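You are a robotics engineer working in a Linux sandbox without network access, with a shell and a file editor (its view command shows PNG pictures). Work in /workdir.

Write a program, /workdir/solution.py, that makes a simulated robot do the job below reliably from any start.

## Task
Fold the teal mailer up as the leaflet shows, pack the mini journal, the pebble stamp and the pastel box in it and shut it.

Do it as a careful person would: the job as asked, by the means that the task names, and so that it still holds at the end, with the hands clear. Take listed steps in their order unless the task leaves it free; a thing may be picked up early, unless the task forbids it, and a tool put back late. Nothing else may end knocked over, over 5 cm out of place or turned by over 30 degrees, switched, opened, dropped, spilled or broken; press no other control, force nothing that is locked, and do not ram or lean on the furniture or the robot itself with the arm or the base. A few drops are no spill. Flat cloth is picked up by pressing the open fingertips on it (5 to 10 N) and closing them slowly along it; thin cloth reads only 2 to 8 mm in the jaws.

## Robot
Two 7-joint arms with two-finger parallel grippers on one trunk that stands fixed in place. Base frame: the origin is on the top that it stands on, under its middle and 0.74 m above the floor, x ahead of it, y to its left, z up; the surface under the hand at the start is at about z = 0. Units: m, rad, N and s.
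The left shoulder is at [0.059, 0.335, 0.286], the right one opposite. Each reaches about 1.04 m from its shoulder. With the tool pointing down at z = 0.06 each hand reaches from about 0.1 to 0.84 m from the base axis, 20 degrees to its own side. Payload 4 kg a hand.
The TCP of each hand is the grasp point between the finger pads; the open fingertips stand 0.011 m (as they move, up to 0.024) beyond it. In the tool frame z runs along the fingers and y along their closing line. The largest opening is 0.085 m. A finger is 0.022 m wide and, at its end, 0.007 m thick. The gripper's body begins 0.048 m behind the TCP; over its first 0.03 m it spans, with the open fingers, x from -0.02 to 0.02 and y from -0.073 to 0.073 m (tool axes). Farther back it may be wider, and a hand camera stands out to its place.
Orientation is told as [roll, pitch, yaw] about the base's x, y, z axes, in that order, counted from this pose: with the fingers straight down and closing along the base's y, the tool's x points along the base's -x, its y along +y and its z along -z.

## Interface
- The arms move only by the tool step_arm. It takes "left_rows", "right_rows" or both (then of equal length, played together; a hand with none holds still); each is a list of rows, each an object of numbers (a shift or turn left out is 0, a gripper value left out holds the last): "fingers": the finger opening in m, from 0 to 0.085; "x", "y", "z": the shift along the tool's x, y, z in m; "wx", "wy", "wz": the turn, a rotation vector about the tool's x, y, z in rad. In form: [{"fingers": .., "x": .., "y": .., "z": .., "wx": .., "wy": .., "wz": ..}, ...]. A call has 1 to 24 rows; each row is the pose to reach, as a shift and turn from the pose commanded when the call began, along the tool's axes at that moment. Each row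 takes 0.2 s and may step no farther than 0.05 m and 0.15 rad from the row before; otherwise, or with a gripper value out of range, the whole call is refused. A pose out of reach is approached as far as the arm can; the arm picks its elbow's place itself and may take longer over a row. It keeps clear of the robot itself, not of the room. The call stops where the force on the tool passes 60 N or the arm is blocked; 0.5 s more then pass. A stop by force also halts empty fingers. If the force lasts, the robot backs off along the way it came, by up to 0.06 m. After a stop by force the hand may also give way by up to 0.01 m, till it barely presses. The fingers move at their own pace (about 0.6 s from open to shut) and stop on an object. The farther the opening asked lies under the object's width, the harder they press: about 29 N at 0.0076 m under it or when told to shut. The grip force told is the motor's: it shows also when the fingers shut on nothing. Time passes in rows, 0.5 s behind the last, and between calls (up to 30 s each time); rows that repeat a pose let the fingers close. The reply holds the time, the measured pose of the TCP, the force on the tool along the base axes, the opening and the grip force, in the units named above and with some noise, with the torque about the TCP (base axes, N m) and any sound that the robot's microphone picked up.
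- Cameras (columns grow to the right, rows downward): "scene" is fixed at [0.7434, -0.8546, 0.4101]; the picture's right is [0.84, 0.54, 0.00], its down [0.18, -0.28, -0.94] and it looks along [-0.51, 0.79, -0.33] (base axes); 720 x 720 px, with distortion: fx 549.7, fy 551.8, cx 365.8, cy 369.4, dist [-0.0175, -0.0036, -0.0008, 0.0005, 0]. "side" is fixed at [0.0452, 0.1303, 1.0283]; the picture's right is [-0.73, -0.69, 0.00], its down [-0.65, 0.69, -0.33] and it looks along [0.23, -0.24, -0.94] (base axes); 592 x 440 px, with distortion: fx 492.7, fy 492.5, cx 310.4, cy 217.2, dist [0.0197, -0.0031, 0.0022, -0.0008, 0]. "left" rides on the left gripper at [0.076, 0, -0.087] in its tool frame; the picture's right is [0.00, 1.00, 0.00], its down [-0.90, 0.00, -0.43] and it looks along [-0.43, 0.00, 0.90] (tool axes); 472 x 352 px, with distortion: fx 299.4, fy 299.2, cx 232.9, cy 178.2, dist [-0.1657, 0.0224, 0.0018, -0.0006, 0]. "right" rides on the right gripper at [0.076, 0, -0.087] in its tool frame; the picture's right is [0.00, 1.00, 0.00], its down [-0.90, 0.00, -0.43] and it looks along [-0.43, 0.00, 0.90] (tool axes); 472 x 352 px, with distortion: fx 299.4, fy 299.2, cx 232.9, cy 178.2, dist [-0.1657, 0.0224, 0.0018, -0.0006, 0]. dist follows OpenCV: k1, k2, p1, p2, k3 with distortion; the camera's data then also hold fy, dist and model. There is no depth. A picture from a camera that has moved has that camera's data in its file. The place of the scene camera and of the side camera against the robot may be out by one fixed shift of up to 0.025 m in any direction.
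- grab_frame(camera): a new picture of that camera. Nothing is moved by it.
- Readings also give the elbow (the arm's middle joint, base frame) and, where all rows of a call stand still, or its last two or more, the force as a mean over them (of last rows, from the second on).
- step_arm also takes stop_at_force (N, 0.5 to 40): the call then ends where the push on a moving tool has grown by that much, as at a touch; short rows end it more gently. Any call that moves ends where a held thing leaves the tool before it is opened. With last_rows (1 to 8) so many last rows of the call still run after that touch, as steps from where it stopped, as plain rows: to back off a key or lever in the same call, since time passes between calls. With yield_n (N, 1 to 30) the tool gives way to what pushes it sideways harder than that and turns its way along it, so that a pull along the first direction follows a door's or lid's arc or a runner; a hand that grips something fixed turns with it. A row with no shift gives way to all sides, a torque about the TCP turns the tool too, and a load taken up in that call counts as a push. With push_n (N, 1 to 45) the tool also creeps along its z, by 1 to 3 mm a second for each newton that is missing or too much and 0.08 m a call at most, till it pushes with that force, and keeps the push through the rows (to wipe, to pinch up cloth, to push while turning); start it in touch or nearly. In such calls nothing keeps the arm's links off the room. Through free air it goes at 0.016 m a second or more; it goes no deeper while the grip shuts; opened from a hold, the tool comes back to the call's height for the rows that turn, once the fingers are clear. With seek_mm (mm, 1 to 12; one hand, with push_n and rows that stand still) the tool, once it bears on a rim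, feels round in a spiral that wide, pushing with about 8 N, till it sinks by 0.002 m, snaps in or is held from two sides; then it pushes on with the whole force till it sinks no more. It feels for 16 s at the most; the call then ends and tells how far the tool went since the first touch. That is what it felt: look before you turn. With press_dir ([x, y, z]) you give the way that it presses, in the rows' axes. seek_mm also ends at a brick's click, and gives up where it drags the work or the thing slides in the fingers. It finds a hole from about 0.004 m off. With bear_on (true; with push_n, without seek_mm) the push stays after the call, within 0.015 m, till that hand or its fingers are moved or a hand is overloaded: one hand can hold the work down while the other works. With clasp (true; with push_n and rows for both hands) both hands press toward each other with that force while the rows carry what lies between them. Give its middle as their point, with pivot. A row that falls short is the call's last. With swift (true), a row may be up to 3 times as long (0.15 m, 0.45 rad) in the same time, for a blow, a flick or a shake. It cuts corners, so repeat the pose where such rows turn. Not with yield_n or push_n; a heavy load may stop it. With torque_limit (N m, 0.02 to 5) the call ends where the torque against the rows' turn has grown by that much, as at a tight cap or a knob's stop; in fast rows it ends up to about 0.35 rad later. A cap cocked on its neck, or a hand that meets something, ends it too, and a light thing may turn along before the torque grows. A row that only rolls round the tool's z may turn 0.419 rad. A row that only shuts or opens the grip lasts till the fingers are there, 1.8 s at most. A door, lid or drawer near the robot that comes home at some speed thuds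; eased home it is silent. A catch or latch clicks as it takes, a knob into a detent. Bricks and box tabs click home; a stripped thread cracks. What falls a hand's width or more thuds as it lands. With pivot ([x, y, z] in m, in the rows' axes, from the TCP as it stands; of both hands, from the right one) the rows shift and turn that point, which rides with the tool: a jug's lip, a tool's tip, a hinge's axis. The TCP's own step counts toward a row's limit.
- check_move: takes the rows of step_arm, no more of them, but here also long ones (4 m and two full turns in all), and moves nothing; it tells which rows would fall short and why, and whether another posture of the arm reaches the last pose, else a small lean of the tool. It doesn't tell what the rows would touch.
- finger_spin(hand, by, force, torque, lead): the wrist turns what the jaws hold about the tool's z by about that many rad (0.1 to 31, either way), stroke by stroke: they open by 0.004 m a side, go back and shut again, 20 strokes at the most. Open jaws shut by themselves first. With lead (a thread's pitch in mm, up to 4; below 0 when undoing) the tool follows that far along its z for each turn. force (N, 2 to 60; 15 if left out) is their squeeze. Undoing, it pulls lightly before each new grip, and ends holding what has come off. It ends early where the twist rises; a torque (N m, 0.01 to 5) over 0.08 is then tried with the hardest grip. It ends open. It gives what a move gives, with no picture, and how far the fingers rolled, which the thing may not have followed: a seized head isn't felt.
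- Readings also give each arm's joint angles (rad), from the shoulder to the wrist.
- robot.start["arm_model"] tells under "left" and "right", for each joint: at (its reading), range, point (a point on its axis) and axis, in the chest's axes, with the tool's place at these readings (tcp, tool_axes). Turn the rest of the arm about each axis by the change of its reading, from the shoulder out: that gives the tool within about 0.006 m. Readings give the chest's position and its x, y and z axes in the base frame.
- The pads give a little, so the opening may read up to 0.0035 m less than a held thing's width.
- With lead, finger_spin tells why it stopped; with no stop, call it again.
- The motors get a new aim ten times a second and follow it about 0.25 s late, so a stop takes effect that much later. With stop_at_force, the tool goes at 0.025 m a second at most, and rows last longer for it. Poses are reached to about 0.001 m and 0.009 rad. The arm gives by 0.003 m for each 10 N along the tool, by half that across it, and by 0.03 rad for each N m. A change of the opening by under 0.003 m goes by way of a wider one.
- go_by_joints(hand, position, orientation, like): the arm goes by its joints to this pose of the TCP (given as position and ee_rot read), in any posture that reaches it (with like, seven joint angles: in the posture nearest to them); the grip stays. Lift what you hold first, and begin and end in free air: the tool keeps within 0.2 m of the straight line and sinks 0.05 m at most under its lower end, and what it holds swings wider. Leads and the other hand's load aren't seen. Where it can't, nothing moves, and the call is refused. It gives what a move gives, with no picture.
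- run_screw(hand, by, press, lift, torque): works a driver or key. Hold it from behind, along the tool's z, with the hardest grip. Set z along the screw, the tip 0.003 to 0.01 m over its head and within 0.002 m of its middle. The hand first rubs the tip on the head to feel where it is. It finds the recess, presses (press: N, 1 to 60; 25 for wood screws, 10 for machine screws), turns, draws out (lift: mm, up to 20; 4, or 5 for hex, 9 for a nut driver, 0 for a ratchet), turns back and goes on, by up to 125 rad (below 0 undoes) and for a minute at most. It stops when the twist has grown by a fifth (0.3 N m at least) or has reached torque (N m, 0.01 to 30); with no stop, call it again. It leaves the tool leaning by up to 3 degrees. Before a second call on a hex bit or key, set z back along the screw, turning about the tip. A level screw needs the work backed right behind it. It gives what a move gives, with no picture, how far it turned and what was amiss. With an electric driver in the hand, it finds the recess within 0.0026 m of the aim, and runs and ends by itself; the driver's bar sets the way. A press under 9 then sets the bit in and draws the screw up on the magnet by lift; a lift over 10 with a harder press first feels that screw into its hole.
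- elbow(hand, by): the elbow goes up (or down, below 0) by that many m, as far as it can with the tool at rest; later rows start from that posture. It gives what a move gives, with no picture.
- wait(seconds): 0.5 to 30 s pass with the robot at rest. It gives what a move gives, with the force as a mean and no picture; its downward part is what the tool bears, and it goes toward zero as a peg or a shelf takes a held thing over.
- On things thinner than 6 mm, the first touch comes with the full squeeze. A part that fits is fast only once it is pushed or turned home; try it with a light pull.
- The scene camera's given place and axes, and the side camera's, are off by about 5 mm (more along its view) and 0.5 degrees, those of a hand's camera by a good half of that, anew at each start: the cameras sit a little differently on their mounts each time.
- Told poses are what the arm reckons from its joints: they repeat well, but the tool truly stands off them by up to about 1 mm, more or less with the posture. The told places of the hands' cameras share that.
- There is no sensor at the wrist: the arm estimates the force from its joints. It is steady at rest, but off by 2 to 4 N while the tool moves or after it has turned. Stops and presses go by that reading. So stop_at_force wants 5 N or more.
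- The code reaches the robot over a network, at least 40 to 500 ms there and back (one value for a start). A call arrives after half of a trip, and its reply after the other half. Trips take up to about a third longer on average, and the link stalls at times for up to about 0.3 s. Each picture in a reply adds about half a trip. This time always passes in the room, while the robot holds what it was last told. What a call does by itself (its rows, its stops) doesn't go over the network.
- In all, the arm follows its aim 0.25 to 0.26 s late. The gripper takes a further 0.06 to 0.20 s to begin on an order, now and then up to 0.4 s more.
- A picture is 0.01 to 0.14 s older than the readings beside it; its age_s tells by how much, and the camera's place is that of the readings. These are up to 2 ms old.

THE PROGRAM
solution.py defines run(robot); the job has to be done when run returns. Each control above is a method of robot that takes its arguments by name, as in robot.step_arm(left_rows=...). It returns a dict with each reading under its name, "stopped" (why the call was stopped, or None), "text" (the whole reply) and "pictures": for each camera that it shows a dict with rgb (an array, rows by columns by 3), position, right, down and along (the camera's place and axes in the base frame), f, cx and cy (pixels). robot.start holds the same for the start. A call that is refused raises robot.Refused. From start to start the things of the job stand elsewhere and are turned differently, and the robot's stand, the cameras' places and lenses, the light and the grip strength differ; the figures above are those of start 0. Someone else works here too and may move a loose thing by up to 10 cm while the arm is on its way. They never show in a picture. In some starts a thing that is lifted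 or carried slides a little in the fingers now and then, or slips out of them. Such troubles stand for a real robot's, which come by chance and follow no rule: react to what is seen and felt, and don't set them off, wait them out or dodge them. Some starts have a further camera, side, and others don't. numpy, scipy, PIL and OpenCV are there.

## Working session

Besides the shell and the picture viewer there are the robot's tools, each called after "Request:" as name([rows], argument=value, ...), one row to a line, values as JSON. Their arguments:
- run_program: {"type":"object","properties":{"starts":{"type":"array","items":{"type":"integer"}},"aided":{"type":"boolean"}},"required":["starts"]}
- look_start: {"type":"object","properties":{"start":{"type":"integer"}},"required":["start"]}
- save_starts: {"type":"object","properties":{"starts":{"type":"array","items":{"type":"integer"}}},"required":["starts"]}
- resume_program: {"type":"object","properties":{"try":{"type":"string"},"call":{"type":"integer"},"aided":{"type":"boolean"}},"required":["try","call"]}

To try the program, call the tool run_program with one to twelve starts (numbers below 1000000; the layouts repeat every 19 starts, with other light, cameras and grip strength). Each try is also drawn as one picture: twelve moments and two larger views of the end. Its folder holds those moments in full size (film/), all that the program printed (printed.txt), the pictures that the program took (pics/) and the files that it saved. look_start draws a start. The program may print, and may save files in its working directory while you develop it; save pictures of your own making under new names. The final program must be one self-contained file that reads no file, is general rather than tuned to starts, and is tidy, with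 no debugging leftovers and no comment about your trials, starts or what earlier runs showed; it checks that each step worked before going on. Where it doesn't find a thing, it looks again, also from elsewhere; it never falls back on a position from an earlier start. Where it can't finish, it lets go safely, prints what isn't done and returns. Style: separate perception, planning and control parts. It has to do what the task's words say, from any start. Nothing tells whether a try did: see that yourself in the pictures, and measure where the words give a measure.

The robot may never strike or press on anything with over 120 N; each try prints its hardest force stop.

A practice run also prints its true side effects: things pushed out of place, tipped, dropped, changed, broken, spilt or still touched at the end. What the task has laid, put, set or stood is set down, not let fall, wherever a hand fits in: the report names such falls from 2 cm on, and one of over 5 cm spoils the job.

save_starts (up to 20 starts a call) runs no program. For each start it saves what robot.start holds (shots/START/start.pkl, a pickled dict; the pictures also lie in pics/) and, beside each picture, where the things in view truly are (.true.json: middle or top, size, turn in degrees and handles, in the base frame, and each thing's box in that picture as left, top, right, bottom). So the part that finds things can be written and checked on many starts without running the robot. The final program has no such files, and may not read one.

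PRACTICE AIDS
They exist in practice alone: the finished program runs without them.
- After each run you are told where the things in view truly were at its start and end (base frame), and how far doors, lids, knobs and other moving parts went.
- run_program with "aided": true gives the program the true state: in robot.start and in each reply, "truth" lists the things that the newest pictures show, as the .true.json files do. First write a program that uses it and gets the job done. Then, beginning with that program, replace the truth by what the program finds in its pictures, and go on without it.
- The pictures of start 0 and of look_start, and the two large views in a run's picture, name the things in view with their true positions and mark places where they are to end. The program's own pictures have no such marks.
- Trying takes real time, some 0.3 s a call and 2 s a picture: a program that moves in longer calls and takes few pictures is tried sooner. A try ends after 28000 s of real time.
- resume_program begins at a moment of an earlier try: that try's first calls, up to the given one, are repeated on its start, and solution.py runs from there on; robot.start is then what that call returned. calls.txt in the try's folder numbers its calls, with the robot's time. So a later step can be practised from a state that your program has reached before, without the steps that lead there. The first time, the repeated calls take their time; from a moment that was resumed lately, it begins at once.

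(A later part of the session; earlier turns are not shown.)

```bash
cd /workdir && cat src/g_hands.py src/h_eyes.py src/i_job.py
```

```text
# ======================================================================
# Control: moving the two hands past each other
# ======================================================================

class Hands:
    """Brings the hands to the beginnings of their strokes without touching anything."""

    def __init__(self, rig, planner, world):
        self.rig, self.planner, self.world = rig, planner, world
        self.holding = None

    def hold(self, move):
        self.holding = replace(move, keys=[k.placed(self.world.mailer.place) for k in move.keys])
        self.rig.play(move.hand, self.holding.keys)
        if move.keys[-1].push:
            lack = move.keys[-1].push / max(self.rig.force(move.hand)[2], 10) - 1
            self.rig.shift(move.hand, -Z * np.clip(lack * self.rig.give(move.hand)[2], -0.004, 0.011), pace=SLOW * MM)

    def release(self):
        """Open round a thing that has been set down, and draw the fingers off it."""
        hand, self.rig.loaded = self.rig.loaded, None
        tcp, tool = self.rig.pose(hand)
        opening = min(self.rig.opening(hand) + 0.007, WIDE_OPEN * MM)
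        self.rig.play(hand, [Key(tcp, tool, opening, dwell=0.8), Key(tcp + 0.025 * Z, tool, opening, SLOW * MM),
                             Key(tcp + 0.12 * Z, tool, opening)])

    def let_go(self):
        if self.holding:
            move, self.holding = self.holding, None
            self.rig.play(move.hand, [replace(move.keys[1], pace=SLOW * MM, dwell=0.4), move.keys[0]])

    def back_off(self):
        """Let go of whatever the hands touch and lift them clear, the holding hand last."""
        if self.rig.loaded and self.rig.opening(self.rig.loaded) > self.rig.aim[self.rig.loaded].opening + 0.005:
            with contextlib.suppress(Setback):
                self.rig.shift(self.rig.loaded, (0.02 - self.rig.pose(self.rig.loaded)[0][2]) * Z, pace=0.004, feel=True)
                self.release()
        self.rig.loaded = None
        for hand in sorted(HANDS, key=lambda hand: bool(self.holding and self.holding.hand == hand)):
            with contextlib.suppress(Setback):
                if self.holding and self.holding.hand == hand:
                    self.let_go()
                tcp, tool = self.rig.pose(hand)
                if norm(self.world.mailer.points() - tcp).min() < 0.06 or tcp[2] < 0.1:
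                    if self.rig.opening(hand) > self.rig.aim[hand].opening + 0.002:
                        self.rig.open(hand, min(self.rig.opening(hand) + 0.012, WIDE_OPEN * MM))
                    self.rig.shift(hand, 0.05 * (Z - tool[:, 2]))

    def parking_postures(self, hand):
        """Postures in which an arm is drawn in and high above the table."""
        arm = self.rig.arms[hand]
        outward = np.sign(arm.shoulder[1])
        ways = np.array([heading(outward * angle) for angle in (0, 35, 70, -30, 105, -60)])
        joints, balls, room = arm.postures(arm.shoulder * [1, 1, 0] + 0.35 * ways + 0.36 * Z,
                                           np.array([upright(way) for way in ways]), np.zeros(1))
        return joints[np.minimum(room + 0.02, self.planner.clearance(hand, balls)) > AMPLE]

    def park(self, hand, away_from, wanted=0.06):
        """Take an arm out of the way of the other one, whose coming postures are given as balls."""
        def gaps(postures):
            return np.minimum(gap_between_arms(self.rig.arms[hand].balls(postures), away_from).min(1), wanted)

        now, postures = self.rig.joints(hand), self.parking_postures(hand)
        if gaps(now[None])[0] < wanted:
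            for joints in postures[np.argsort(0.002 * norm(postures - now) - gaps(postures))][:3]:
                with contextlib.suppress(Setback):
                    return self.bring({hand: joints})
            raise Setback(f"no way to park the {hand} hand")

    def withdraw(self):
        """Take both hands clear of the work."""
        self.back_off()
        for hand in HANDS:
            with contextlib.suppress(Setback):
                for joints in self.parking_postures(hand)[:1]:
                    self.bring({hand: joints})

    def bring(self, goals):
        """Move hands to postures, one after the other, parking one where it is in the way."""
        legs = list(goals.items())
        orders = [legs, legs[::-1]][:len(legs)]
        for postures in itertools.zip_longest(*(self.parking_postures(other(hand)) for hand in goals)):
            for hand, joints in zip(goals, postures):
                if joints is not None:
                    orders.append([(other(hand), joints)] + sorted(legs, key=lambda leg: leg[0] != hand))
        card, now = self.world.mailer.points(), {hand: self.rig.joints(hand) for hand in HANDS}
        least_gap = min(AMPLE, self.planner.gap(goals)) if len(goals) == 2 else AMPLE
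        for order in orders:
            at, moves = dict(now), []
            for hand, goal in order:
                if self.planner.gap(at | {hand: goal}) < least_gap:
                    break
                route = self.planner.route(hand, at[hand], goal, at[other(hand)], card)
                if route is None:
                    break
                at[hand] = goal
                moves += [(hand, joints) for joints in route]
            else:
                for hand, joints in moves:
                    if self.holding and self.holding.hand == hand:
                        self.let_go()
                        return self.bring(goals)
                    if self.rig.arms[hand].forward(joints)[0][2] < 0.2:
                        self.rig.open(hand, 0.0)
                    self.rig.swing(hand, joints)
                return
        raise Setback("no free way for the hands")



# ======================================================================
# Control: looking
# ======================================================================

SURVEY_HEIGHT = 0.36
NEARBY = (0.13, 0.13, 0.7)
TELLING_AREA = 0.0008


@dataclass
class World:
    """What is known: the mailer as last seen, the angles that the finished steps leave, and the room."""
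    mailer: Mailer = None
    room: Room = None
    expected: dict = field(default_factory=dict)


class Eyes:
    """Takes pictures, from other places where that is needed, and keeps the world up to date."""

    def __init__(self, rig, planner, hands, world):
        self.rig, self.planner, self.hands, self.world = rig, planner, hands, world
        self.fixed = [camera for camera in rig.robot.start["pictures"] if camera not in HANDS]
        self.mounts = {camera: np.zeros(6) for camera in (*self.fixed, *HANDS)}

    def look(self, *cameras):
        """Views from the named cameras. Without names from all, and a thing in a hand counts as part of the robot."""
        shape = np.vstack([arm.outward_shape(self.rig.joints(hand), self.rig.opening(hand))
                           for hand, arm in self.rig.arms.items()])
        if self.rig.loaded and not cameras:
            shape = np.vstack([shape, np.append(self.rig.pose(self.rig.loaded)[0] - 0.015 * Z, 0.058)])
        return [View(camera, self.rig.picture(camera), self.mounts[camera], shape) for camera in cameras or self.mounts]

    def look_at(self, point, distance, earlier=(), hands=HANDS):
        """A hand's view of a point, steep and unlike the earlier views; none if no hand gets there."""
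        options = []
        for hand in hands:
            postures, slants = self.planner.viewpoints(hand, point, distance, self.world.mailer.points())
            for joints, slant in zip(postures, slants):
                across = self.rig.arms[hand].forward(joints)[1][:, 1]
                novelty = min([norm(across - view.axes[0]) for view in earlier if view.camera == hand], default=1)
                cost = slant / 15 + norm((joints - self.rig.joints(hand)) * JOINT_WEIGHTS) - 3 * novelty
                options.append((cost, hand, joints))
        for _, hand, joints in sorted(options, key=lambda option: option[0])[:4]:
            with contextlib.suppress(Setback):
                self.hands.park(other(hand), self.rig.arms[hand].balls(joints)[None], 0.12)
                self.hands.bring({hand: joints})
                self.rig.open(hand, WIDE_OPEN * MM)
                return self.look(hand)
        return []

    def survey(self):
        """Find the flat mailer, calibrate the cameras on it and map the table."""
        views = self.look()
        for hand in HANDS:
            with contextlib.suppress(Setback):
                self.rig.shift(hand, max(0.0, SURVEY_HEIGHT - self.rig.pose(hand)[0][2]) * Z)
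        views += self.look(*HANDS)
        self.calibrate(views)
        self.map_room(views, find_board(views, self.world.mailer.middle(), 0.65))
        for _ in range(3):
            close = self.look(*self.fixed)
            for hand, distance in itertools.product(HANDS, (0.48, 0.32, 0.45, 0.32)):
                close += self.look_at(self.world.mailer.middle(), distance, close, [hand])
            close += self.look(*self.fixed)
            views += close
            if self.calibrate(close):
                break
        else:
            raise GiveUp("the flat mailer wasn't found")
        self.map_room(views, self.world.room.board)
        around = []
        for bearing in (90, 145, 215, 270):
            around += self.look_at(self.world.mailer.middle() + 0.38 * self.world.room.axes @ heading(bearing), 0.5)
        board = find_board(around[:2] + self.look(*self.fixed), self.world.mailer.middle(), 0.65)
        self.map_room(views + around, board)

    def calibrate(self, views):
        """Fit the flat mailer and the camera mounts together. Tells whether all views agree with the result."""
        for mount in self.mounts.values():
            mount[:] = 0
        mailer = Mailer(np.array([0.35, 0.0, 0.0]), {}).searched(views, (0.45, 0.7, np.pi))
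        self.world.mailer = mailer = mailer.fitted(views, {}, self.mounts).fitted(views, {}, self.mounts)
        card, something_else = np.transpose([mailer.coverage([view]) for view in views])
        return card.sum() > 0.2 and np.all(something_else < 0.05 * card + 0.001)

    def map_room(self, views, board):
        self.world.room = self.planner.room = Room(views, self.world.mailer, board)

    def refit(self, views, folds, changed=()):
        """Fit the mailer anew, searching nearby if it has been moved. Tells whether it is seen well."""
        guess = replace(self.world.mailer, folds=self.world.mailer.folds | folds)
        expected = self.world.expected | folds
        for search in (False, True):
            mailer = guess.searched(views, NEARBY) if search else guess
            if changed or search:
                mailer = mailer.fitted(views, expected)
            for crease in changed:
                mailer = mailer.with_best_angle(views, crease)
            mailer = mailer.fitted(views, expected | {crease: mailer.folds[crease] for crease in changed})
            if mailer.shows_in(views):
                self.world.mailer = mailer
                return True
        return False

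    def track(self, folds=None, changed=()):
        """Measure the mailer, at need from elsewhere. Gives the views that showed it."""
        views = self.look()
        for attempt in range(4):
            if self.refit(views, folds or {}, changed if attempt < 2 else list(self.world.expected) + list(changed)):
                return views
            self.hands.let_go()
            views = views[-5:] + self.look_at(self.world.mailer.middle(), 0.42, views) + self.look(*self.fixed)
        raise Setback("the mailer doesn't show as it should")

    def shows_fold(self, step):
        """Whether the crease that a step works on stands where the step should leave it."""
        crease, angle = next(iter(step.leaves.items()))
        views = self.track(step.leaves, [crease])
        mailer = self.world.mailer
        unfolded = replace(mailer, folds=mailer.folds | {crease: min(self.world.expected.get(crease, 0), angle - 45)})
        if mailer.folds[crease] < angle - step.shortfall or mailer.agreement(views) < unfolded.agreement(views) + TELLING_AREA:
            for _ in range(2):
                views += self.look_at(mailer.middle(), 0.42, views)
            self.refit(views + self.look(*self.fixed), step.leaves, list(step.leaves))
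        return self.world.mailer.folds[crease] >= angle - step.shortfall

    def find(self, thing, centres, radius):
        """The place of a thing, looked for round each of the centres in turn."""
        for centre in centres:
            views = self.look_at(centre * [1, 1, 0], 0.4)
            place = find_thing(thing, views + self.look(*self.fixed), centre, radius, self.level_at)
            if place is not None:
                return place
        raise Setback(f"the {thing.name} doesn't show")

    def slip_in_hand(self, thing, tilt):
        """How far (mm, along the mailer's X) a thing that is held over the mailer sits off its place in the fingers."""
        tcp = self.rig.pose(self.rig.loaded)[0]
        foot = tcp - frame_of(self.world.mailer.place)[1] @ gripping(thing, tilt, 0).tcp
        place = find_thing(thing, self.look(self.rig.loaded), foot, 0.03, lambda _: foot[2])
        return 0.0 if place is None else (self.world.mailer.relative(place) - self.world.mailer.relative(foot))[0] / MM

    def level_at(self, place):
        return CARD * MM if lies_inside(self.world.mailer.relative(place)) else self.world.room.level_at(place)


# ======================================================================
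# Control: the job
# ======================================================================

WORKABLE = 0.008
ATTEMPTS = 5
MOVED = 0.02


class Job:
    def __init__(self, robot):
        self.rig, self.world = Rig(robot), World()
        self.planner = Planner(self.rig.arms, None)
        self.hands = Hands(self.rig, self.planner, self.world)
        self.eyes = Eyes(self.rig, self.planner, self.hands, self.world)
        self.last_seen, self.packed, self.begun = {}, {}, None

    def persist(self, action, *arguments):
        for attempt in range(ATTEMPTS):
            try:
                return action(*arguments)
            except Setback as setback:
                print(f"Attempt {attempt + 1} failed: {setback}")
                self.hands.back_off()
        raise GiveUp("too many failed attempts")

    def rate(self, step):
        """The margin and the moves of a step where the mailer lies."""
        return self.planner.rate(step, self.world.expected, self.world.mailer.place[None], exact=True)[0]

    def placed(self, keys):
        return [k.placed(self.world.mailer.place) for k in keys]

    def check_unmoved(self, planned):
        if norm((self.world.mailer.place - planned) * [1, 1, 0.15]) > MOVED:
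            raise Setback("the mailer isn't where it was")

    def approach(self, *moves):
        """Bring hands to the beginnings of their moves and measure the mailer once more from there."""
        planned, goals = self.world.mailer.place, {move.hand: move.joints for move in moves}
        self.hands.bring(goals)
        if not self.eyes.refit(self.eyes.look(), {}):
            self.eyes.track()
            self.check_unmoved(planned)
            self.hands.bring(goals)
        self.check_unmoved(planned)

    def slide_for(self, steps):
        """Slide the mailer to where the coming steps can be made."""
        folds, place = self.world.expected, self.world.mailer.place
        goals = self.planner.good_places(steps, folds, place) if handles(folds) else []
        plan = next(filter(None, (self.planner.slide(folds, place, goal) for goal in goals[:3] + goals[3::4])), None)
        if plan is None:
            return
        move, path, balls = plan
        drag = [replace(move.keys[-1], dwell=0).placed(at) for at in path]
        self.hands.park(other(move.hand), balls)
        self.approach(move)
        self.rig.play(move.hand, self.placed(move.keys))
        for first in range(1, len(path), 6):
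            self.rig.play(move.hand, drag[first:first + 6])
            self.world.mailer.place = path[first:first + 6][-1]
            if norm(self.rig.give(move.hand)) > 0.01:
                break
        self.rig.play(move.hand, self.placed(drop_handle(move.keys)))
        self.eyes.track()

    def stroke(self, steps):
        """Make the stroke of the first of the steps."""
        step = steps[0]
        margin, holder, worker = self.rate(step)
        if margin < WORKABLE:
            self.slide_for(steps)
            margin, holder, worker = self.rate(step)
        if margin < -0.004:
            raise Setback(f"no room to {step.name}")
        if holder:
            self.approach(holder, worker)
            held_at = self.world.mailer.place
            self.hands.hold(holder)
            self.eyes.refit(self.eyes.look(), {})
            self.check_unmoved(held_at)
        else:
            self.hands.park(other(worker.hand), self.planner.rehearse(replace(worker, keys=self.placed(worker.keys)))[1])
            self.approach(worker)
        self.begun = step
        if self.rig.play(worker.hand, self.placed(worker.keys)):
            raise Setback(f"the {worker.hand} hand met something on its way to {step.name}")
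        self.hands.let_go()
        self.begun = None

    def fold(self, steps):
        """Make the first of the steps and check it. A stroke that broke off may have done its work."""
        step = steps[0]
        if not (self.begun is step and self.eyes.shows_fold(step)):
            self.stroke(steps)
            if not self.eyes.shows_fold(step):
                raise Setback(f"couldn't {step.name}")
        self.world.expected |= step.leaves

    def fold_up(self):
        steps = folding_steps()
        if self.rate(steps[0])[0] < min(WORKABLE, self.rate(steps[1])[0]):
            steps[:2] = steps[1::-1]
        for number in range(len(steps)):
            self.persist(self.fold, steps[number:])

    def plan_packing(self, thing, y, grips):
        """The first of the grips from which the thing can be carried into the mailer, with the keys for that."""
        mailer = self.world.mailer
        goal = np.append(to_world(mailer.place, np.array([[PACKING_X, y, 0]]) * MM)[0, :2], mailer.place[2])
        for hand, tilt, place, joints in grips:
            if self.rate(packing_step(thing, y, hand, tilt))[0] > 0:
                carry = self.planner.carry(hand, thing, tilt, place, goal, mailer.points())
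                keys = (carry or []) + self.placed(put_in(thing, tilt, (PACKING_X, y)))
                margin, balls = self.planner.rehearse(Move(hand, keys, joints))
                if carry and margin > 0:
                    return (hand, tilt, place, joints), carry, balls
        return None

    def take(self, thing, place, y):
        """Grip a thing. Gives the hand's tilt and the keys that carry the thing over the mailer."""
        grips = self.planner.grips(thing, place)
        plan = self.plan_packing(thing, y, grips)
        if grips and not plan:
            self.slide_for([packing_step(thing, y, *grips[0][:2]), shutting_step()])
            plan = self.plan_packing(thing, y, grips)
        if not plan:
            raise Setback(f"no way to bring the {thing.name} into the mailer")
        (hand, tilt, planned, joints), _, balls = plan
        self.hands.park(other(hand), balls)
        self.hands.bring({hand: joints})
        self.rig.open(hand, WIDE_OPEN * MM)

        self.eyes.refit(self.eyes.look(), {})
        place = find_thing(thing, self.eyes.look(hand), planned, 0.03, self.eyes.level_at)
        if place is None:
            raise Setback(f"the {thing.name} isn't where it was")
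        place[2] = planned[2] + wrap(2 * (place[2] - planned[2]) + np.pi) / 2
        plan = self.plan_packing(thing, y, [(hand, tilt, place, joints)])
        if not plan:
            raise Setback(f"no way to bring the {thing.name} into the mailer")
        if self.rig.play(hand, [k.placed(place) for k in pick_up(thing, tilt, self.eyes.level_at(place) / MM)]):
            raise Setback(f"the {hand} hand met something on its way to the {thing.name}")
        self.rig.loaded = hand
        return tilt, plan[1]

    def fetch(self, thing, place, y):
        """Bring a thing into the mailer, minding that it stays in the hand."""
        tilt, keys = self.take(thing, place, y)
        hand = self.rig.loaded
        try:
            for part in (keys[:1], keys[1:], []):
                if abs(self.rig.opening(hand) / MM - thing.width) > 6:
                    raise Setback(f"the {thing.name} isn't in the hand")
                self.rig.play(hand, part)
            for _ in range(3):
                self.eyes.refit(self.eyes.look(), {})
                keys = self.placed(put_in(thing, tilt, (PACKING_X - self.eyes.slip_in_hand(thing, tilt), y)))
                self.rig.play(hand, keys)
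                if self.rig.pose(hand)[0][2] < keys[1].tcp[2] + thing.height * MM:
                    break
                self.rig.play(hand, keys[:1])
        finally:
            self.last_seen[thing] = self.rig.pose(hand)[0]
        self.hands.release()

    def check_inside(self, thing):
        self.eyes.track()
        place = self.world.mailer.relative(self.eyes.find(thing, [self.world.mailer.place] * 2, 0.12))
        if not lies_inside(place):
            raise Setback(f"the {thing.name} isn't in the mailer")
        self.packed[thing] = place

    def pack(self, thing, side):
        """Put a thing into the mailer, push it to its side if it has one, and check both."""
        room, middle = self.world.room, self.world.mailer.middle()
        centres = [at for at in (self.last_seen.get(thing), room.board) if at is not None]
        centres += [middle + 0.3 * room.axes @ heading(bearing) for bearing in (90, 180, 270)]
        if thing not in self.packed:
            place = self.last_seen[thing] = self.eyes.find(thing, centres, 0.27)
            if not lies_inside(self.world.mailer.relative(place)):
                self.fetch(thing, place, set_down_y(self.packed, side))
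        self.check_inside(thing)
        for _ in range(2):
            if side and not lies_aside(thing, self.packed[thing], side):
                try:
                    self.stroke([pushing_step(thing, self.packed[thing], side)])
                except Setback as setback:
                    print(f"The push failed: {setback}")
                    self.hands.back_off()
                self.check_inside(thing)

    def pack_all(self):
        for thing, side in zip(CONTENTS, (1, -1, 0)):
            self.persist(self.pack, thing, side)

    def shut(self):
        self.persist(self.fold, [shutting_step()])


def run(robot):
    job = Job(robot)
    parts = [("find the mailer", job.eyes.survey), ("fold it up", job.fold_up), ("pack it", job.pack_all),
             ("shut it", job.shut)]
    try:
        while parts:
            parts[0][1]()
            del parts[0]
        print("The mailer is folded, packed and shut.")
    except (GiveUp, Setback, robot.Refused) as trouble:
        print(f"Stopped ({trouble}). Not done: {', '.join(name for name, _ in parts)}.")
    if job.world.room:
        job.hands.withdraw()
```

```bash
cd /workdir && cat src/c_1views.py src/c_2mailer.py src/c_3things.py src/c_4room.py; cat dev/rec.py dev/lg2.py dev/mk
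```

```text
# ======================================================================
# Perception: pictures
# ======================================================================

HAND_CAMERA = np.array([0.076, 0.0, -0.087])
HAND_CAMERA_PITCH = 25.5


def sample(image, pixels):
    """Values of an image at an array of places; zero outside of it."""
    flat = np.float32(pixels).reshape(len(pixels), -1, 2)
    return cv2.remap(image, flat, None, cv2.INTER_LINEAR).reshape(pixels.shape[:-1] + image.shape[2:])


class View:
    """A picture, its camera, and what its pixels show.

    `mount` is the shift and turn by which the camera truly sits off its told place; all views
    of one camera share it. `card` is 1 on the mailer, -1 beside it and 0 where that cannot be told.
    """

    def __init__(self, camera, picture, mount, robot_shape):
        self.camera, self.mount = camera, mount
        self.position = np.array(picture["position"], float)
        self.axes = np.array([picture["right"], picture["down"], picture["along"]], float)
        self.focal = np.array([picture["f"], picture.get("fy", picture["f"])])
        self.centre = np.array([picture["cx"], picture["cy"]])
        self.distortion = np.array(picture.get("dist", np.zeros(5)), float)
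        self.rgb = np.float32(picture["rgb"])
        red, green, blue = cv2.split(cv2.GaussianBlur(self.rgb, (0, 0), 0.8) + 6)
        redness, yellowness = np.log(red / green), np.log(green / blue)
        self.tealness = green - red
        teal = (redness < -0.22) & (np.abs(yellowness) < 0.3)
        self.wood = (yellowness > 0.27) & (redness > -0.02) & (green > 60)
        hidden = self.covered_by(robot_shape) & ~self.wood & ~teal
        self.open = np.float32(~hidden)
        self.card = np.float32(teal) - (~teal & ~hidden & ((green > 55) | (redness > 0.2)))

    def in_camera(self, points):
        told = (points - self.position) @ self.axes.T
        return told + self.mount[:3] + np.cross(self.mount[3:], told)

    def project(self, points):
        local = self.in_camera(points)
        x, y = np.moveaxis(local[..., :2] / np.maximum(local[..., 2:], 0.01), -1, 0)
        k1, k2, p1, p2, k3 = self.distortion
        square = np.minimum(x * x + y * y, 1.6)
        gain = 1 + square * (k1 + square * (k2 + square * k3)) + np.clip(2 * (p1 * y + p2 * x), -0.02, 0.02)
        return np.stack([x * gain + p2 * square, y * gain + p1 * square], axis=-1) * self.focal + self.centre

    def scale(self, points):
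        """Pixels per metre at points."""
        return self.focal[0] / np.maximum(self.in_camera(points)[..., 2], 0.05)

    def colours_at(self, points, unseen):
        """The colours that points show; `unseen` where the robot hides them or they are out of the picture."""
        pixels = self.project(points)
        return np.where(sample(self.open, pixels)[..., None] > 0.99, sample(self.rgb, pixels), np.float32(unseen))

    def covered_by(self, balls):
        height, width = self.rgb.shape[:2]
        grid = np.dstack(np.meshgrid(np.arange(1.5, width, 4), np.arange(1.5, height, 4)))
        ideal = cv2.undistortPoints(((grid - self.centre) / self.focal).reshape(-1, 1, 2), np.eye(3), self.distortion)
        rays = unit(np.c_[ideal[:, 0], np.ones(len(ideal))])
        centres = self.in_camera(balls[:, :3])
        apart = norm(centres) > balls[:, 3] + 0.02
        covered = rays @ centres[apart].T > np.sqrt(dot(centres, centres)[apart] - balls[apart, 3] ** 2)
        return cv2.resize(np.uint8(covered.any(1)).reshape(grid.shape[:2]), (width, height)) > 0

    def silhouette(self, polygons):
        mask = np.zeros(self.card.shape, np.float32)
        for pixels in polygons:
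            cv2.fillPoly(mask, [np.int32(pixels * 16)], 1, shift=4)
        return mask

    def card_edge(self, pixels, outward, reach):
        """How far (px) outward of each pixel the nearest edge of the card shows; NaN if none within reach."""
        steps = np.arange(-60.0, 61.0)
        lines = pixels[:, None] + steps[:, None] * outward[:, None]
        card, tealness = sample(self.card, lines), sample(self.tealness, lines)
        inside = card > 0.5
        ends = inside & np.roll(inside, 2, 1) & ~np.roll(inside, -1, 1) & (np.roll(card, -4, 1) < -0.5)
        distance = np.where(ends & (np.abs(steps) < np.minimum(reach, 55)[:, None]), np.abs(steps), np.inf)
        nearest = distance.argmin(1)
        across = np.take_along_axis(tealness, np.clip(nearest[:, None] + np.arange(-3, 5), 0, len(steps) - 1), 1)
        high, low = across[:, :3].max(1, keepdims=True), across[:, -2:].min(1, keepdims=True) / 2
        share = np.clip((across - low) / np.maximum(high - low, 1) * 2 - 0.5, 0, 1)
        share[:, :2] = 1
        return np.where(np.isfinite(distance.min(1)), steps[nearest] - 3.5 + share.sum(1), np.nan)


# ======================================================================
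# Perception: where the mailer lies and how far it is folded
# ======================================================================

RIMS = {name: along_outline(panel_corners(name), 0.007) for name in PANELS}
RIM_SPLITS = np.cumsum([len(points) for points, _ in RIMS.values()])[:-1]
STOWAGE = np.array(list(itertools.product((-50, 45), (-82, 82), (3, 24)))) * MM
PLACE_DOUBT = np.array([0.02, 0.02, 0.1])
HAND_MOUNT_DOUBT = np.repeat([0.004, 0.006], 3)
FIXED_MOUNT_DOUBT = np.repeat([0.015, 0.009], 3)


def card_rims(place, folds):
    """Points round all panels, with the directions of their edges and the panels' normals."""
    origin, turn = frame_of(place)
    rims = []
    for name, (axes, shift) in panel_frames(folds).items():
        points, directions = RIMS[name]
        rims.append([points @ axes.T + shift, directions @ axes.T, np.tile(axes[:, 2], (len(points), 1))])
    points, directions, normals = np.concatenate(rims, axis=1) @ turn.T
    return points + origin, directions, normals


def outline_misfit(view, rims, reach):
    """Compares the model's outline with a view.

    Gives the rim points whose edge shows, how far (m) it shows off them, and in which direction.
    """
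    points, directions, normals = rims
    facing = np.sign(dot(view.position - points, normals))[:, None]
    faces = points + facing * normals * CARD / 2 * MM
    pixels, scale = view.project(faces), view.scale(faces)
    outward = facing * unit(view.project(faces + MM * directions) - pixels)[:, ::-1] * [-1, 1]
    covered = view.silhouette(np.split(pixels, RIM_SPLITS))
    probes = np.stack([np.full_like(scale, 2.0), 2.5 + 0.004 * scale], axis=1)
    outer = (sample(1 - covered, pixels[:, None] + probes[..., None] * outward[:, None]) > 0.5).all(1)
    offsets = view.card_edge(pixels, outward, reach * scale + 2)
    seen = np.flatnonzero(outer & np.isfinite(offsets))
    slope = dot(view.project(faces[seen, None] + MM * np.eye(3)) - pixels[seen, None], outward[seen, None]) / MM
    return seen, offsets[seen] / norm(slope), unit(slope)


def best_of_search(score, centre, spread, count, rounds=5):
    """The values near a centre with the highest score, by ever narrower random sampling."""
    chance = np.random.default_rng(0)
    tried = np.vstack([centre, centre + chance.uniform(-1, 1, (count, len(centre))) * spread])
    spread = 2.0 * np.array(spread) / count ** (1 / len(centre))
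    for _ in range(rounds):
        best = tried[np.argsort(-score(tried), kind="stable")[:30]]
        tried = np.vstack([best, np.repeat(best, 30, axis=0) + chance.normal(0, spread, (900, len(centre)))])
        spread = spread * 0.6
    return tried[score(tried).argmax()]


@dataclass
class Mailer:
    """A belief about the mailer. `doubt` (m) is how far its corners may be off."""
    place: np.ndarray
    folds: dict
    doubt: float = 1.0

    def points(self):
        return to_world(self.place, card_points(self.folds))

    def middle(self):
        return self.points().mean(0)

    def relative(self, place):
        """A place as counted in the mailer frame."""
        return (place - self.place) @ frame_of(self.place)[1]

    def coverage(self, views):
        """Areas (m^2, summed over the views) within its outline that show card and that show something else."""
        points, areas = card_rims(self.place, self.folds)[0], np.zeros(2)
        for view in views:
            within = view.card * view.silhouette(np.split(view.project(points), RIM_SPLITS))
            cv2.fillConvexPoly(within, cv2.convexHull(np.int32(view.project(to_world(self.place, STOWAGE)))), 0)
            areas += np.array([(within > 0).sum(), (within < 0).sum()]) / np.median(view.scale(points)) ** 2
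        return areas

    def agreement(self, views):
        return self.coverage(views) @ [1, -1]

    def shows_in(self, views):
        card, something_else = self.coverage(views)
        return self.doubt < 0.0015 and something_else < 0.12 * card

    def searched(self, views, spread):
        """The same shape at the place nearby where most of it falls on teal."""
        cloud = card_points(self.folds)[::3]

        def score(places):
            points = to_world(places, cloud)
            return sum(sample(view.card, view.project(points)).sum(1) for view in views)

        return replace(self, place=best_of_search(score, self.place, spread, 12000))

    def with_best_angle(self, views, crease):
        """The same mailer with one crease at the angle that the views agree with best."""
        rivals = [replace(self, folds=self.folds | {crease: angle}) for angle in range(-50, 101, 10)]
        rivals = [rival for rival in rivals if card_points(rival.folds)[:, 2].min() > -0.006]
        return max(rivals + [self], key=lambda rival: rival.agreement(views)
                   - 1e-5 * abs(rival.folds.get(crease, 0) - self.folds.get(crease, 0)))

    def fitted(self, views, expected, mounts=None):
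        """The place and folds, near the expected folds, whose outline fits the views best.

        The camera mounts that are given are adjusted along with them.
        """
        mounts = mounts or {}
        count = 3 + len(CREASES)
        values = np.concatenate([self.place, [self.folds.get(name, 0) for name in CREASES], *mounts.values()])
        prior = np.r_[self.place, [expected.get(name, 0) for name in CREASES], np.zeros(6 * len(mounts))]
        doubts = np.concatenate([PLACE_DOUBT, [crease_doubt(name, expected) for name in CREASES]]
                                + [HAND_MOUNT_DOUBT if name in HANDS else FIXED_MOUNT_DOUBT for name in mounts])

        def rims_at(values):
            return card_rims(values[:3], dict(zip(CREASES, values[3:])))

        for reach in (0.03, 0.025, 0.02, 0.015, 0.012, 0.009, 0.007, 0.005, 0.004, 0.004):
            rims = rims_at(values)
            motion = np.array([rims_at(values[:count] + step)[0] - rims[0] for step in 1e-4 * np.eye(count)]) / 1e-4
            normal, pull = np.diag(doubts ** -2.0), (prior - values) / doubts ** 2
            for view in views:
                seen, offsets, directions = outline_misfit(view, rims, reach)
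                slopes = np.zeros((len(seen), len(values)))
                slopes[:, :count] = dot(motion[:, seen], directions).T
                if view.camera in mounts:
                    first, local = count + 6 * list(mounts).index(view.camera), directions @ view.axes.T
                    slopes[:, first:first + 6] = np.c_[local, np.cross(view.in_camera(rims[0][seen]), local)]
                noise = 0.002 ** 2 + view.scale(rims[0][seen]) ** -2.0
                weights = 1 / (noise * (1 + (2 * offsets / reach) ** 2) ** 2)
                normal += slopes.T * weights @ slopes
                pull += slopes.T * weights @ offsets
            values = values + np.linalg.solve(normal, pull)
            for mount, found in zip(mounts.values(), values[count:].reshape(-1, 6)):
                mount[:] = found
        doubt = np.sqrt(np.diag(np.linalg.inv(normal))[:3] @ [1, 1, 0.12 ** 2])
        return Mailer(values[:3], dict(zip(CREASES, values[3:])), doubt)


def crease_doubt(name, expected):
    """By how many degrees a crease may stand off its expected angle. Locked side walls stiffen the tray."""
    locked = [side for side in SIDES.values() if expected.get(f"{side} inner wall") == 90]
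    if name not in expected:
        return 3.0 if PANELS[name].parent in expected else 0.3
    if "wall" in name and (name.split()[0] in locked or len(locked) == 2):
        return 1.5
    return 10.0


# ======================================================================
# Perception: the things to pack and the board under them
# ======================================================================

PINE, WALNUT, TEAL = (215, 170, 115), (95, 68, 58), (55, 115, 115)
COLOUR_AXES = np.float32([[0.3, 0.3, 0.3], [0.7, -0.7, 0], [0.4, 0.4, -0.8]])


@dataclass(frozen=True)
class Thing:
    """A block (mm) and the print on its top: a ground colour and patches (x, y, width, length, colour)."""
    name: str
    width: float
    length: float
    height: float
    colour: tuple
    patches: tuple = ()

    def corners(self):
        return np.array([(-1, -1, 0), (1, -1, 0), (1, 1, 0), (-1, 1, 0)]) * [self.width, self.length, 0] * MM / 2

    def drawing(self, cell, ground):
        """Its top as it looks on a ground, in cells of the given size (mm)."""
        x, y = (np.arange(-(count := round(0.62 * size / cell)), count + 1) * cell for size in (self.width, self.length))
        image = np.float32(ground)
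        for at_x, at_y, width, length, colour in ((0, 0, self.width, self.length, self.colour), *self.patches):
            cover = np.outer(np.clip((length / 2 - np.abs(y - at_y)) / cell + 0.5, 0, 1),
                             np.clip((width / 2 - np.abs(x - at_x)) / cell + 0.5, 0, 1))
            image = image + cover[..., None] * (colour - image)
        return np.float32(image)


BOARD = Thing("board", 100, 300, 6, WALNUT, ((0, 0, 40, 280, (160, 135, 110)),))
CONTENTS = (
    Thing("mini journal", 55, 78, 18, (130, 175, 220),
          ((0, 0, 38, 78, (125, 120, 122)), (0, 0, 24, 78, (248, 205, 178)), (0, 0, 10, 78, (250, 172, 194)))),
    Thing("pebble stamp", 36, 56, 19, (235, 220, 185),
          ((0, 0, 28, 49, (175, 172, 172)), (-11, 20, 7, 7, (70, 85, 135)), (11, 13, 5, 21, (90, 100, 140)),
           (11, -15, 4, 9, (90, 100, 140)))),
    Thing("pastel box", 40, 66, 18, (250, 235, 95),
          ((-11.5, -15, 9, 28, (245, 140, 150)), (-1, -15, 10, 28, (125, 195, 185)), (13, -15, 4, 28, (220, 100, 45)),
           (0, 14, 28, 12, (205, 185, 70)))),
)


def likeness(image, drawing):
    """Correlation of a drawing with each part of an image. A chequered channel keeps plain parts from matching."""
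    def features(rgb, chequer):
        plain = cv2.GaussianBlur(rgb @ COLOUR_AXES.T, (0, 0), 0.8)
        return np.dstack([plain, np.float32(np.indices(rgb.shape[:2]).sum(0) % 2 * chequer)])

    return cv2.matchTemplate(features(image, 30), features(drawing, 0), cv2.TM_CCOEFF_NORMED)


def best_match(thing, views, centre, radius, yaws, cell, top):
< truncated lines 298-306 >
...rld([*centre[:2], yaw], cells)
        images = [view.colours_at(points, PINE) for view in views]
        for drawing in drawings:
            scores = np.array([likeness(image, drawing) for image in images]).clip(0)
            total = (scores ** 4).sum(0)
            row, column = np.unravel_index(total.argmax(), total.shape)
            place = np.append(points[row + rim[0], column + rim[1], :2], yaw)
            found.append((total.max(), place, scores[:, row, column].max()))
    return max(found, key=lambda match: match[0])[1:]


def find_thing(thing, views, centre, radius, level_at):
    """The place of a thing within a radius of a centre; None if it doesn't show there.

    `level_at` gives the height of what lies under a place.
    """
    coarse = (radius, np.arange(0, 360, 15), thing.width / 12)
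    fine = (thing.width / 5 * MM, np.arange(-9, 10, 1.5), thing.width / 36)
    place = np.append(centre[:2], 0.0)
    for reach, turns, cell in (coarse, fine):
        top = level_at(place) + thing.height * MM
        place, score = best_match(thing, views, place, reach, place[2] + np.radians(turns), cell, top)
    find_thing.score = score
    return place if score > (0.3 if thing is BOARD else 0.65) else None


def find_board(views, centre, radius):
    """The place of the board that the things lie on; None if it doesn't show."""
    places = []
    for thing in CONTENTS:
        place = find_thing(thing, views, *((places[0], 0.25) if places else (centre, radius)), lambda _: BOARD.height * MM)
        places += [] if place is None else [place]
    if not places:
        return None
    return find_thing(BOARD, views, np.mean(places, axis=0), 0.14 - 0.035 * len(places), lambda _: 0.0)


# ======================================================================
# Perception: the table, and what stands on it and behind it
# ======================================================================

CELL = 0.01
MAP_CORNER = np.array([-0.7, -1.2, 0.0])
MAP_CELLS = MAP_CORNER + CELL * np.moveaxis(np.indices((200, 240, 1))[..., 0], 0, -1)
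LEAFLET_HEIGHT = 0.29
LEAFLET_SLOPE = 2.2
BOARD_HEIGHT = 0.026
WALL_ALLOWANCE = 0.03


def within(place, points, thing, margin=0.0):
    """Whether points lie over a thing at a place."""
    origin, axes = frame_of(place)
    return np.all(np.abs((points - origin) @ axes)[..., :2] < thing.corners()[2, :2] + margin, axis=-1)


class Room:
    """A map of the table. Where no view shows its wood, something stands; behind its far edge is a wall."""

    def __init__(self, views, mailer, board):
        self.board = board
        colours = np.array([view.colours_at(MAP_CELLS, np.nan) for view in views])
        seen = np.isfinite(colours[..., 0]).any(0)
        wood = np.any([sample(np.float32(view.wood), view.project(MAP_CELLS)) > 0.9 for view in views], axis=0)
        blank = cKDTree(mailer.points()).query(MAP_CELLS, distance_upper_bound=0.04)[0] < 0.04
        near = norm(MAP_CELLS - mailer.middle()) < 0.85

        standing = np.vstack([mailer.points(), np.zeros(3)] + ([] if board is None else [to_world(board, BOARD.corners())]))
        self.axes, front = self.front_edge(colours, near, mailer)
        spots, cells = standing @ self.axes, MAP_CELLS @ self.axes
        self.low, self.high = spots.min(0) - 0.04, spots.max(0) + 0.04
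        beside = (cells[..., 1] > self.low[1] + 0.05) & (cells[..., 1] < self.high[1] - 0.05)
        plain_wood = ndimage.binary_opening(wood & beside & near, np.ones((7, 7)))
        self.wall = min(np.append(cells[plain_wood, 0], self.low[0]))
        self.low[0], self.high[0] = self.wall + 0.05, min(front - 0.015, self.high[0] + 0.06)

        bare = wood | blank | (cells[..., 0] > front - 0.05) | self.over_board(MAP_CELLS, 0.03)
        taken = ndimage.binary_opening(seen & ~bare, iterations=3) & (cells[..., 0] > self.wall + 0.02)
        taken = ndimage.binary_dilation(taken & beside, iterations=30, mask=taken)
        taken = ndimage.binary_dilation(taken, iterations=8, mask=ndimage.binary_opening(~bare))
        self.heights = self.leaning_heights(taken)
        solid = np.arange(60) * CELL < self.heights[..., None]
        solid[0, 0, 0] = True
        self.distances = np.float32(ndimage.distance_transform_edt(~solid) - ndimage.distance_transform_edt(solid)) * CELL

    @staticmethod
    def front_edge(colours, near, mailer):
        """The table's axes, and how far along the first one its edge in front of the mailer lies."""
        yellow = np.where(colours[..., 0] > colours[..., 1], colours[..., 1] - colours[..., 2], np.nan)
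        slopes = np.clip(np.gradient(np.where(yellow > 12, yellow, np.nan), axis=(1, 2)), -12, 12)
        slope = np.nansum(slopes, axis=1) / np.sqrt(np.isfinite(slopes).sum(1) + 0.5)
        edges = []
        for turn in np.radians(np.arange(-45, 46)):
            axes = frame_of(mailer.place + [0, 0, turn])[1]
            first = (to_world(mailer.place, panel_corners("floor")) @ axes[:, 0]).max()
            drops, at = np.histogram(MAP_CELLS[near] @ axes[:, 0], 25, (first, first + 25 * CELL),
                                     weights=-axes[:2, 0] @ slope[:, near])
            drops = drops[1:] + drops[:-1]
            edges.append((drops.max(), axes, at[drops.argmax() + 1]))
        return max(edges, key=lambda edge: edge[0])[1:]

    def leaning_heights(self, taken):
        """Heights over the taken cells: the leaflet faces the table's front and leans back."""
        depth = np.zeros(taken.shape)
        for cells, bearing in itertools.product(range(1, 14), (-25, 0, 25)):
            ahead = ndimage.shift(taken, -cells * (self.axes @ heading(bearing))[:2], order=0)
            depth[ahead] = cells * CELL
        return taken * np.minimum(LEAFLET_HEIGHT, 0.02 + LEAFLET_SLOPE * depth)

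    def over_board(self, points, margin=0.0):
        return self.board is not None and within(self.board, points, BOARD, margin)

    def level_at(self, place):
        return BOARD.height * MM * self.over_board(place * [1, 1, 0])

    def bears(self, points):
        """Whether points are surely on the table."""
        spots = (points @ self.axes)[..., :2]
        return np.all((spots > self.low[:2]) & (spots < self.high[:2]), axis=-1)

    def clearance(self, points):
        cell = np.clip(np.rint((points - MAP_CORNER) / CELL), 0, np.array(self.distances.shape) - 1).astype(int)
        to_wall = points @ (self.axes[:, 0] - WALL_ALLOWANCE * Z) - self.wall
        gaps = np.minimum(self.distances[cell[..., 0], cell[..., 1], cell[..., 2]], to_wall)
        if self.board is not None:
            origin, axes = frame_of(self.board)
            beyond = np.abs((points - origin) @ axes) - BOARD.corners()[2] - BOARD_HEIGHT * Z
            gaps = np.minimum(gaps, norm(np.maximum(beyond, 0)))
        return gaps



# ---- dev only: record, compare with the truth
class Rec:
    f = None; k = 0; tag = 'survey'; batch = 0
    @classmethod
    def new(c, tag):
        if c.f: c.f.close()
        c.tag = tag; c.f = open('rec%02d.pkl' % c.k, 'wb'); c.k += 1
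def perr(a, b): d = a - b; return np.r_[(frame_of(b)[1].T @ (d * [1, 1, 0]))[:2] * 1000, np.degrees(wrap(d[2]))].round(1)
class Rig(Rig):
    def __init__(s, robot):
        super().__init__(Counter(robot)); s.T = Truth(s); s.aided = bool(robot.start.get('truth')); Rec.new('survey'); pickle.dump({k: s.robot.start[k] for k in ('arm_model', 'chest position')}, Rec.f)
    def picture(s, camera):
        r = s.robot.grab_frame(camera=camera); s.T.take(r); p = r['pictures'][camera]; w = s.job.world
        pickle.dump(dict(tag=Rec.tag, batch=Rec.batch, call=s.robot.n, camera=camera, pic={k: v for k, v in p.items() if k != 'rgb'}, jpg=cv2.imencode('.jpg', np.ascontiguousarray(p['rgb']), [cv2.IMWRITE_JPEG_QUALITY, 88, cv2.IMWRITE_JPEG_SAMPLING_FACTOR, cv2.IMWRITE_JPEG_SAMPLING_FACTOR_444])[1],
            q={h: s.joints(h) for h in HANDS}, w={h: s.opening(h) for h in HANDS}, place=s.T.place, folds=dict(s.T.folds), fresh=set(s.T.fresh), loaded=s.loaded, expected=dict(w.expected), belief=w.mailer and (w.mailer.place, w.mailer.folds), mount=s.job.eyes.mounts[camera].copy(), things={k: v for k, v in s.T.things.items() if not k.startswith('teal')}), Rec.f); Rec.f.flush()
        return p
    def play(s, hand, keys):
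        part = []; out = False
        for i, k in enumerate(keys):
            part.append(replace(k, mark=None))
            if k.mark in MARKS or i == len(keys) - 1:
                s.heard = ''
                try: out = super().play(hand, part)
                finally:
                    ex = extra(s.heard.replace('time:', '\ntime:')); part = []; s.heard = ''
                    if k.mark in MARKS or ex or k.push or k.feel:
                        R = frame_of(s.job.world.mailer.place)[1] if s.job.world.mailer else np.eye(3); g = (R.T @ s.give(hand) * 1000).round().astype(int)
                        if k.push and not ex: print('   H%.0f/%d' % (s.force(hand)[2], g[2]))
                        else: print('   .%s' % (k.mark or ''), 'give', g, 'w%.0f' % (s.opening(hand) * 1000), *(['z%.0f' % (s.pose(hand)[0][2] * 1000)] if k.feel else []), *ex)
                if out: break
        return out
MARKS = ('in', 'lift', 'shut')
class Hands(Hands):
    def release(s):
        if s.rig.aided: JOB.eyes.look(s.rig.loaded); print('    ', JOB.items())
        super().release()
class Eyes(Eyes):
    def look(s, *c): Rec.batch += 1; s.rig.T.fresh = set() if not c else s.rig.T.fresh; return super().look(*c)
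    def look_at(s, *a): v = super().look_at(*a); Rec.tag != 'survey' and print('   L' if v else '   NOVIEW'); return v
    def compare(s, tag):
        T = s.rig.T; m = s.world.mailer
        if not s.rig.aided:
            moved = norm((m.place - T.oldp) * [1, 1, .1]) > .005; T.oldp = m.place if moved else T.oldp
            return print('  ', tag, 'd%.1f' % (m.doubt * 1000), '|', 'BOX %.0f %.0f %.1f' % (*m.place[:2] * 1000, np.degrees(m.place[2])) if moved else '')
        print('  ', tag, perr(m.place, T.place), 'd%.1f' % (m.doubt * 1000), *['%s:%.0f/%.0f' % (short(k), m.folds[k], v) for k, v in T.folds.items() if k in T.fresh and abs(m.folds.get(k, 0) - v) > 10], '|', T.news())
    def refit(s, views, folds, changed=()):
        ok = super().refit(views, folds, changed); c = s.world.mailer.coverage(views); s.compare('fit%s %.2f' % ('' if ok else ' BAD', c[1] / (c[0] + 1e-9))); return ok
    def calibrate(s, views):
        ok = super().calibrate(views); print('calibrate', ok, len(views), s.rig.aided and perr(s.world.mailer.place, s.rig.T.place), {k[:2]: (v * 1000).round(1) for k, v in s.mounts.items()}); return ok
    def shows_fold(s, step):
        ok = super().shows_fold(step); c, a = next(iter(step.leaves.items())); T = s.rig.T
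        print('   VERDICT', ok, '%.0f' % s.world.mailer.folds[c], 'true', T.folds.get(c))
        if c in T.fresh and ok != (T.folds.get(c, 0) >= a - step.shortfall): print('   MISMATCH')
        return ok
_find_thing = find_thing
def find_thing(thing, views, *a):
    p = _find_thing(thing, views, *a); x = JOB.rig.T.things.get(thing.name if thing is not BOARD else 'narrow walnut board'); e = p
    if x and p is not None: e = perr(p, np.array([*x['centre'][:2], np.radians(x['yaw'])])); e[2] = (e[2] + 90) % 180 - 90
    print('   find', thing.name, [v.camera for v in views], '%.2f' % find_thing.score, e); return p
class Job(Job):
    def __init__(s, robot):
        global JOB
        JOB = s; robot = Counter(robot); robot.start['pictures'] = robot.start['pictures'] if 'scene' in robot.start['pictures'] else {'scene': 0}; super().__init__(robot); s.rig.job = s
    def head(s, tag): Rec.new(tag); print('## %s  call %d t%.0f real %.0f' % (tag, s.rig.robot.n, s.rig.reading['time'], time.time() - T0))
    def items(s):
        T = s.rig.T; out = []
        for t in CONTENTS:
            x = T.things.get(t.name)
            if x: e = perr(np.array([*x['centre'][:2], np.radians(x['yaw'])]), T.place); out.append('%s %.0f %.0f z%.0f yaw%.0f tilt%s' % (t.name[:3], e[0], e[1], x['foot_top_z'][0] * 1000, e[2] % 180 - 90, x.get('tilt')))
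        return '; '.join(out)
    def fold(s, steps):
        s.head(steps[0].name); super().fold(steps)
    def rate(s, step):
        m = super().rate(step); print('   margin %.0f' % (m[0] * 1000), m[2] and m[2].hand)
        if step.in_line and m[1]: print('   lever%.0f' % (abs(m[1].keys[-1].tcp[1] - m[2].keys[0].tcp[1]) * 1000))
        return m
    def slide_for(s, steps):
        p = s.world.mailer.place; print('   SLIDE from', p); super().slide_for(steps); print('   SLID to', s.world.mailer.place, 't%.0f' % s.rig.reading['time'])
    def pack(s, thing, side):
        s.head('pack ' + thing.name)
        try: super().pack(thing, side)
        finally: print('    ', s.items())
_run = run
def run(robot):
    try: _run(robot); JOB.head('end'); JOB.eyes.look('scene'); JOB.rig.aided and print(JOB.rig.T.news(), JOB.items())
    except Exception: print(traceback.format_exc()[-900:])
"""compact log: python3 dev/lg2.py runs/021_start36 ..."""
import sys,re
for d in sys.argv[1:]:
    print('==',d); out=[]
    for l in open(d+'/log.txt'):
        l=re.sub(' +',' ',l.strip()).replace('[ ','[')
        l=l.replace('; the commanded pose is now the measured one','').replace(' (the readings are from after the stop)','').replace('the force on the tool passed its limit at','FORCE')
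        if l.startswith('##'):
            m=re.match(r'## (.*) call (\d+) t(\d+)',l); out.append('\n#'+m[1].replace('the ','')+' c'+m[2]); continue
        if l.startswith('calibrate'): out.append(l.split('{')[0]); continue
        if l.startswith('margin'):
            _,m,h=l.split(); out.append('m%s%s'%(m,h[0])); continue
        if l.startswith('fit'):
            m=re.match(r'fit( BAD)? ([\d.]+) (?:\[(.*?)\] )?d([\d.]+)(.*)',l); e=[float(x) for x in (m[3] or '0 0 0').split()]; mis,_,news=m[5].partition('|')
            big=[x for x in mis.split() if ':' in x and abs(eval(x.split(':')[1].replace('/','-(')+')'))>18]
            if m[1] or float(m[2])>.07 or max(map(abs,e[:2]))>2 or abs(e[2])>1 or big: out.append('<%s%s %s %s>'%(m[1] or '',m[2],m[3] or '',' '.join(big)))
            if news.strip(): out.append(news.strip())
            continue
        if l.startswith('VERDICT'):
            p=l.split(); out.append('V%s%s'%(p[1][0],p[2])); continue
        if l.startswith('find'):
            out.append(re.sub(r" \['.*'\]",'',l).replace('find ','f:').replace('mini ','').replace(' box','').replace('pebble ','')); continue
        if l.startswith('min ') or l.startswith('pas ') or l.startswith('peb '):
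            l='; '.join(x.strip().replace(' tilt0','').replace(' yaw0','') for x in l.split(';') if ' z6 ' not in x or abs(int(x.split()[2]))<100)
        out.append(l.replace(' give ',''))
    print(' '.join(out))
#!/bin/bash
cd /workdir; cat src/[a-z]_*.py dev/dbg.py "$@" > solution.py; python3 -c "import ast;ast.parse(open('solution.py').read())"
```

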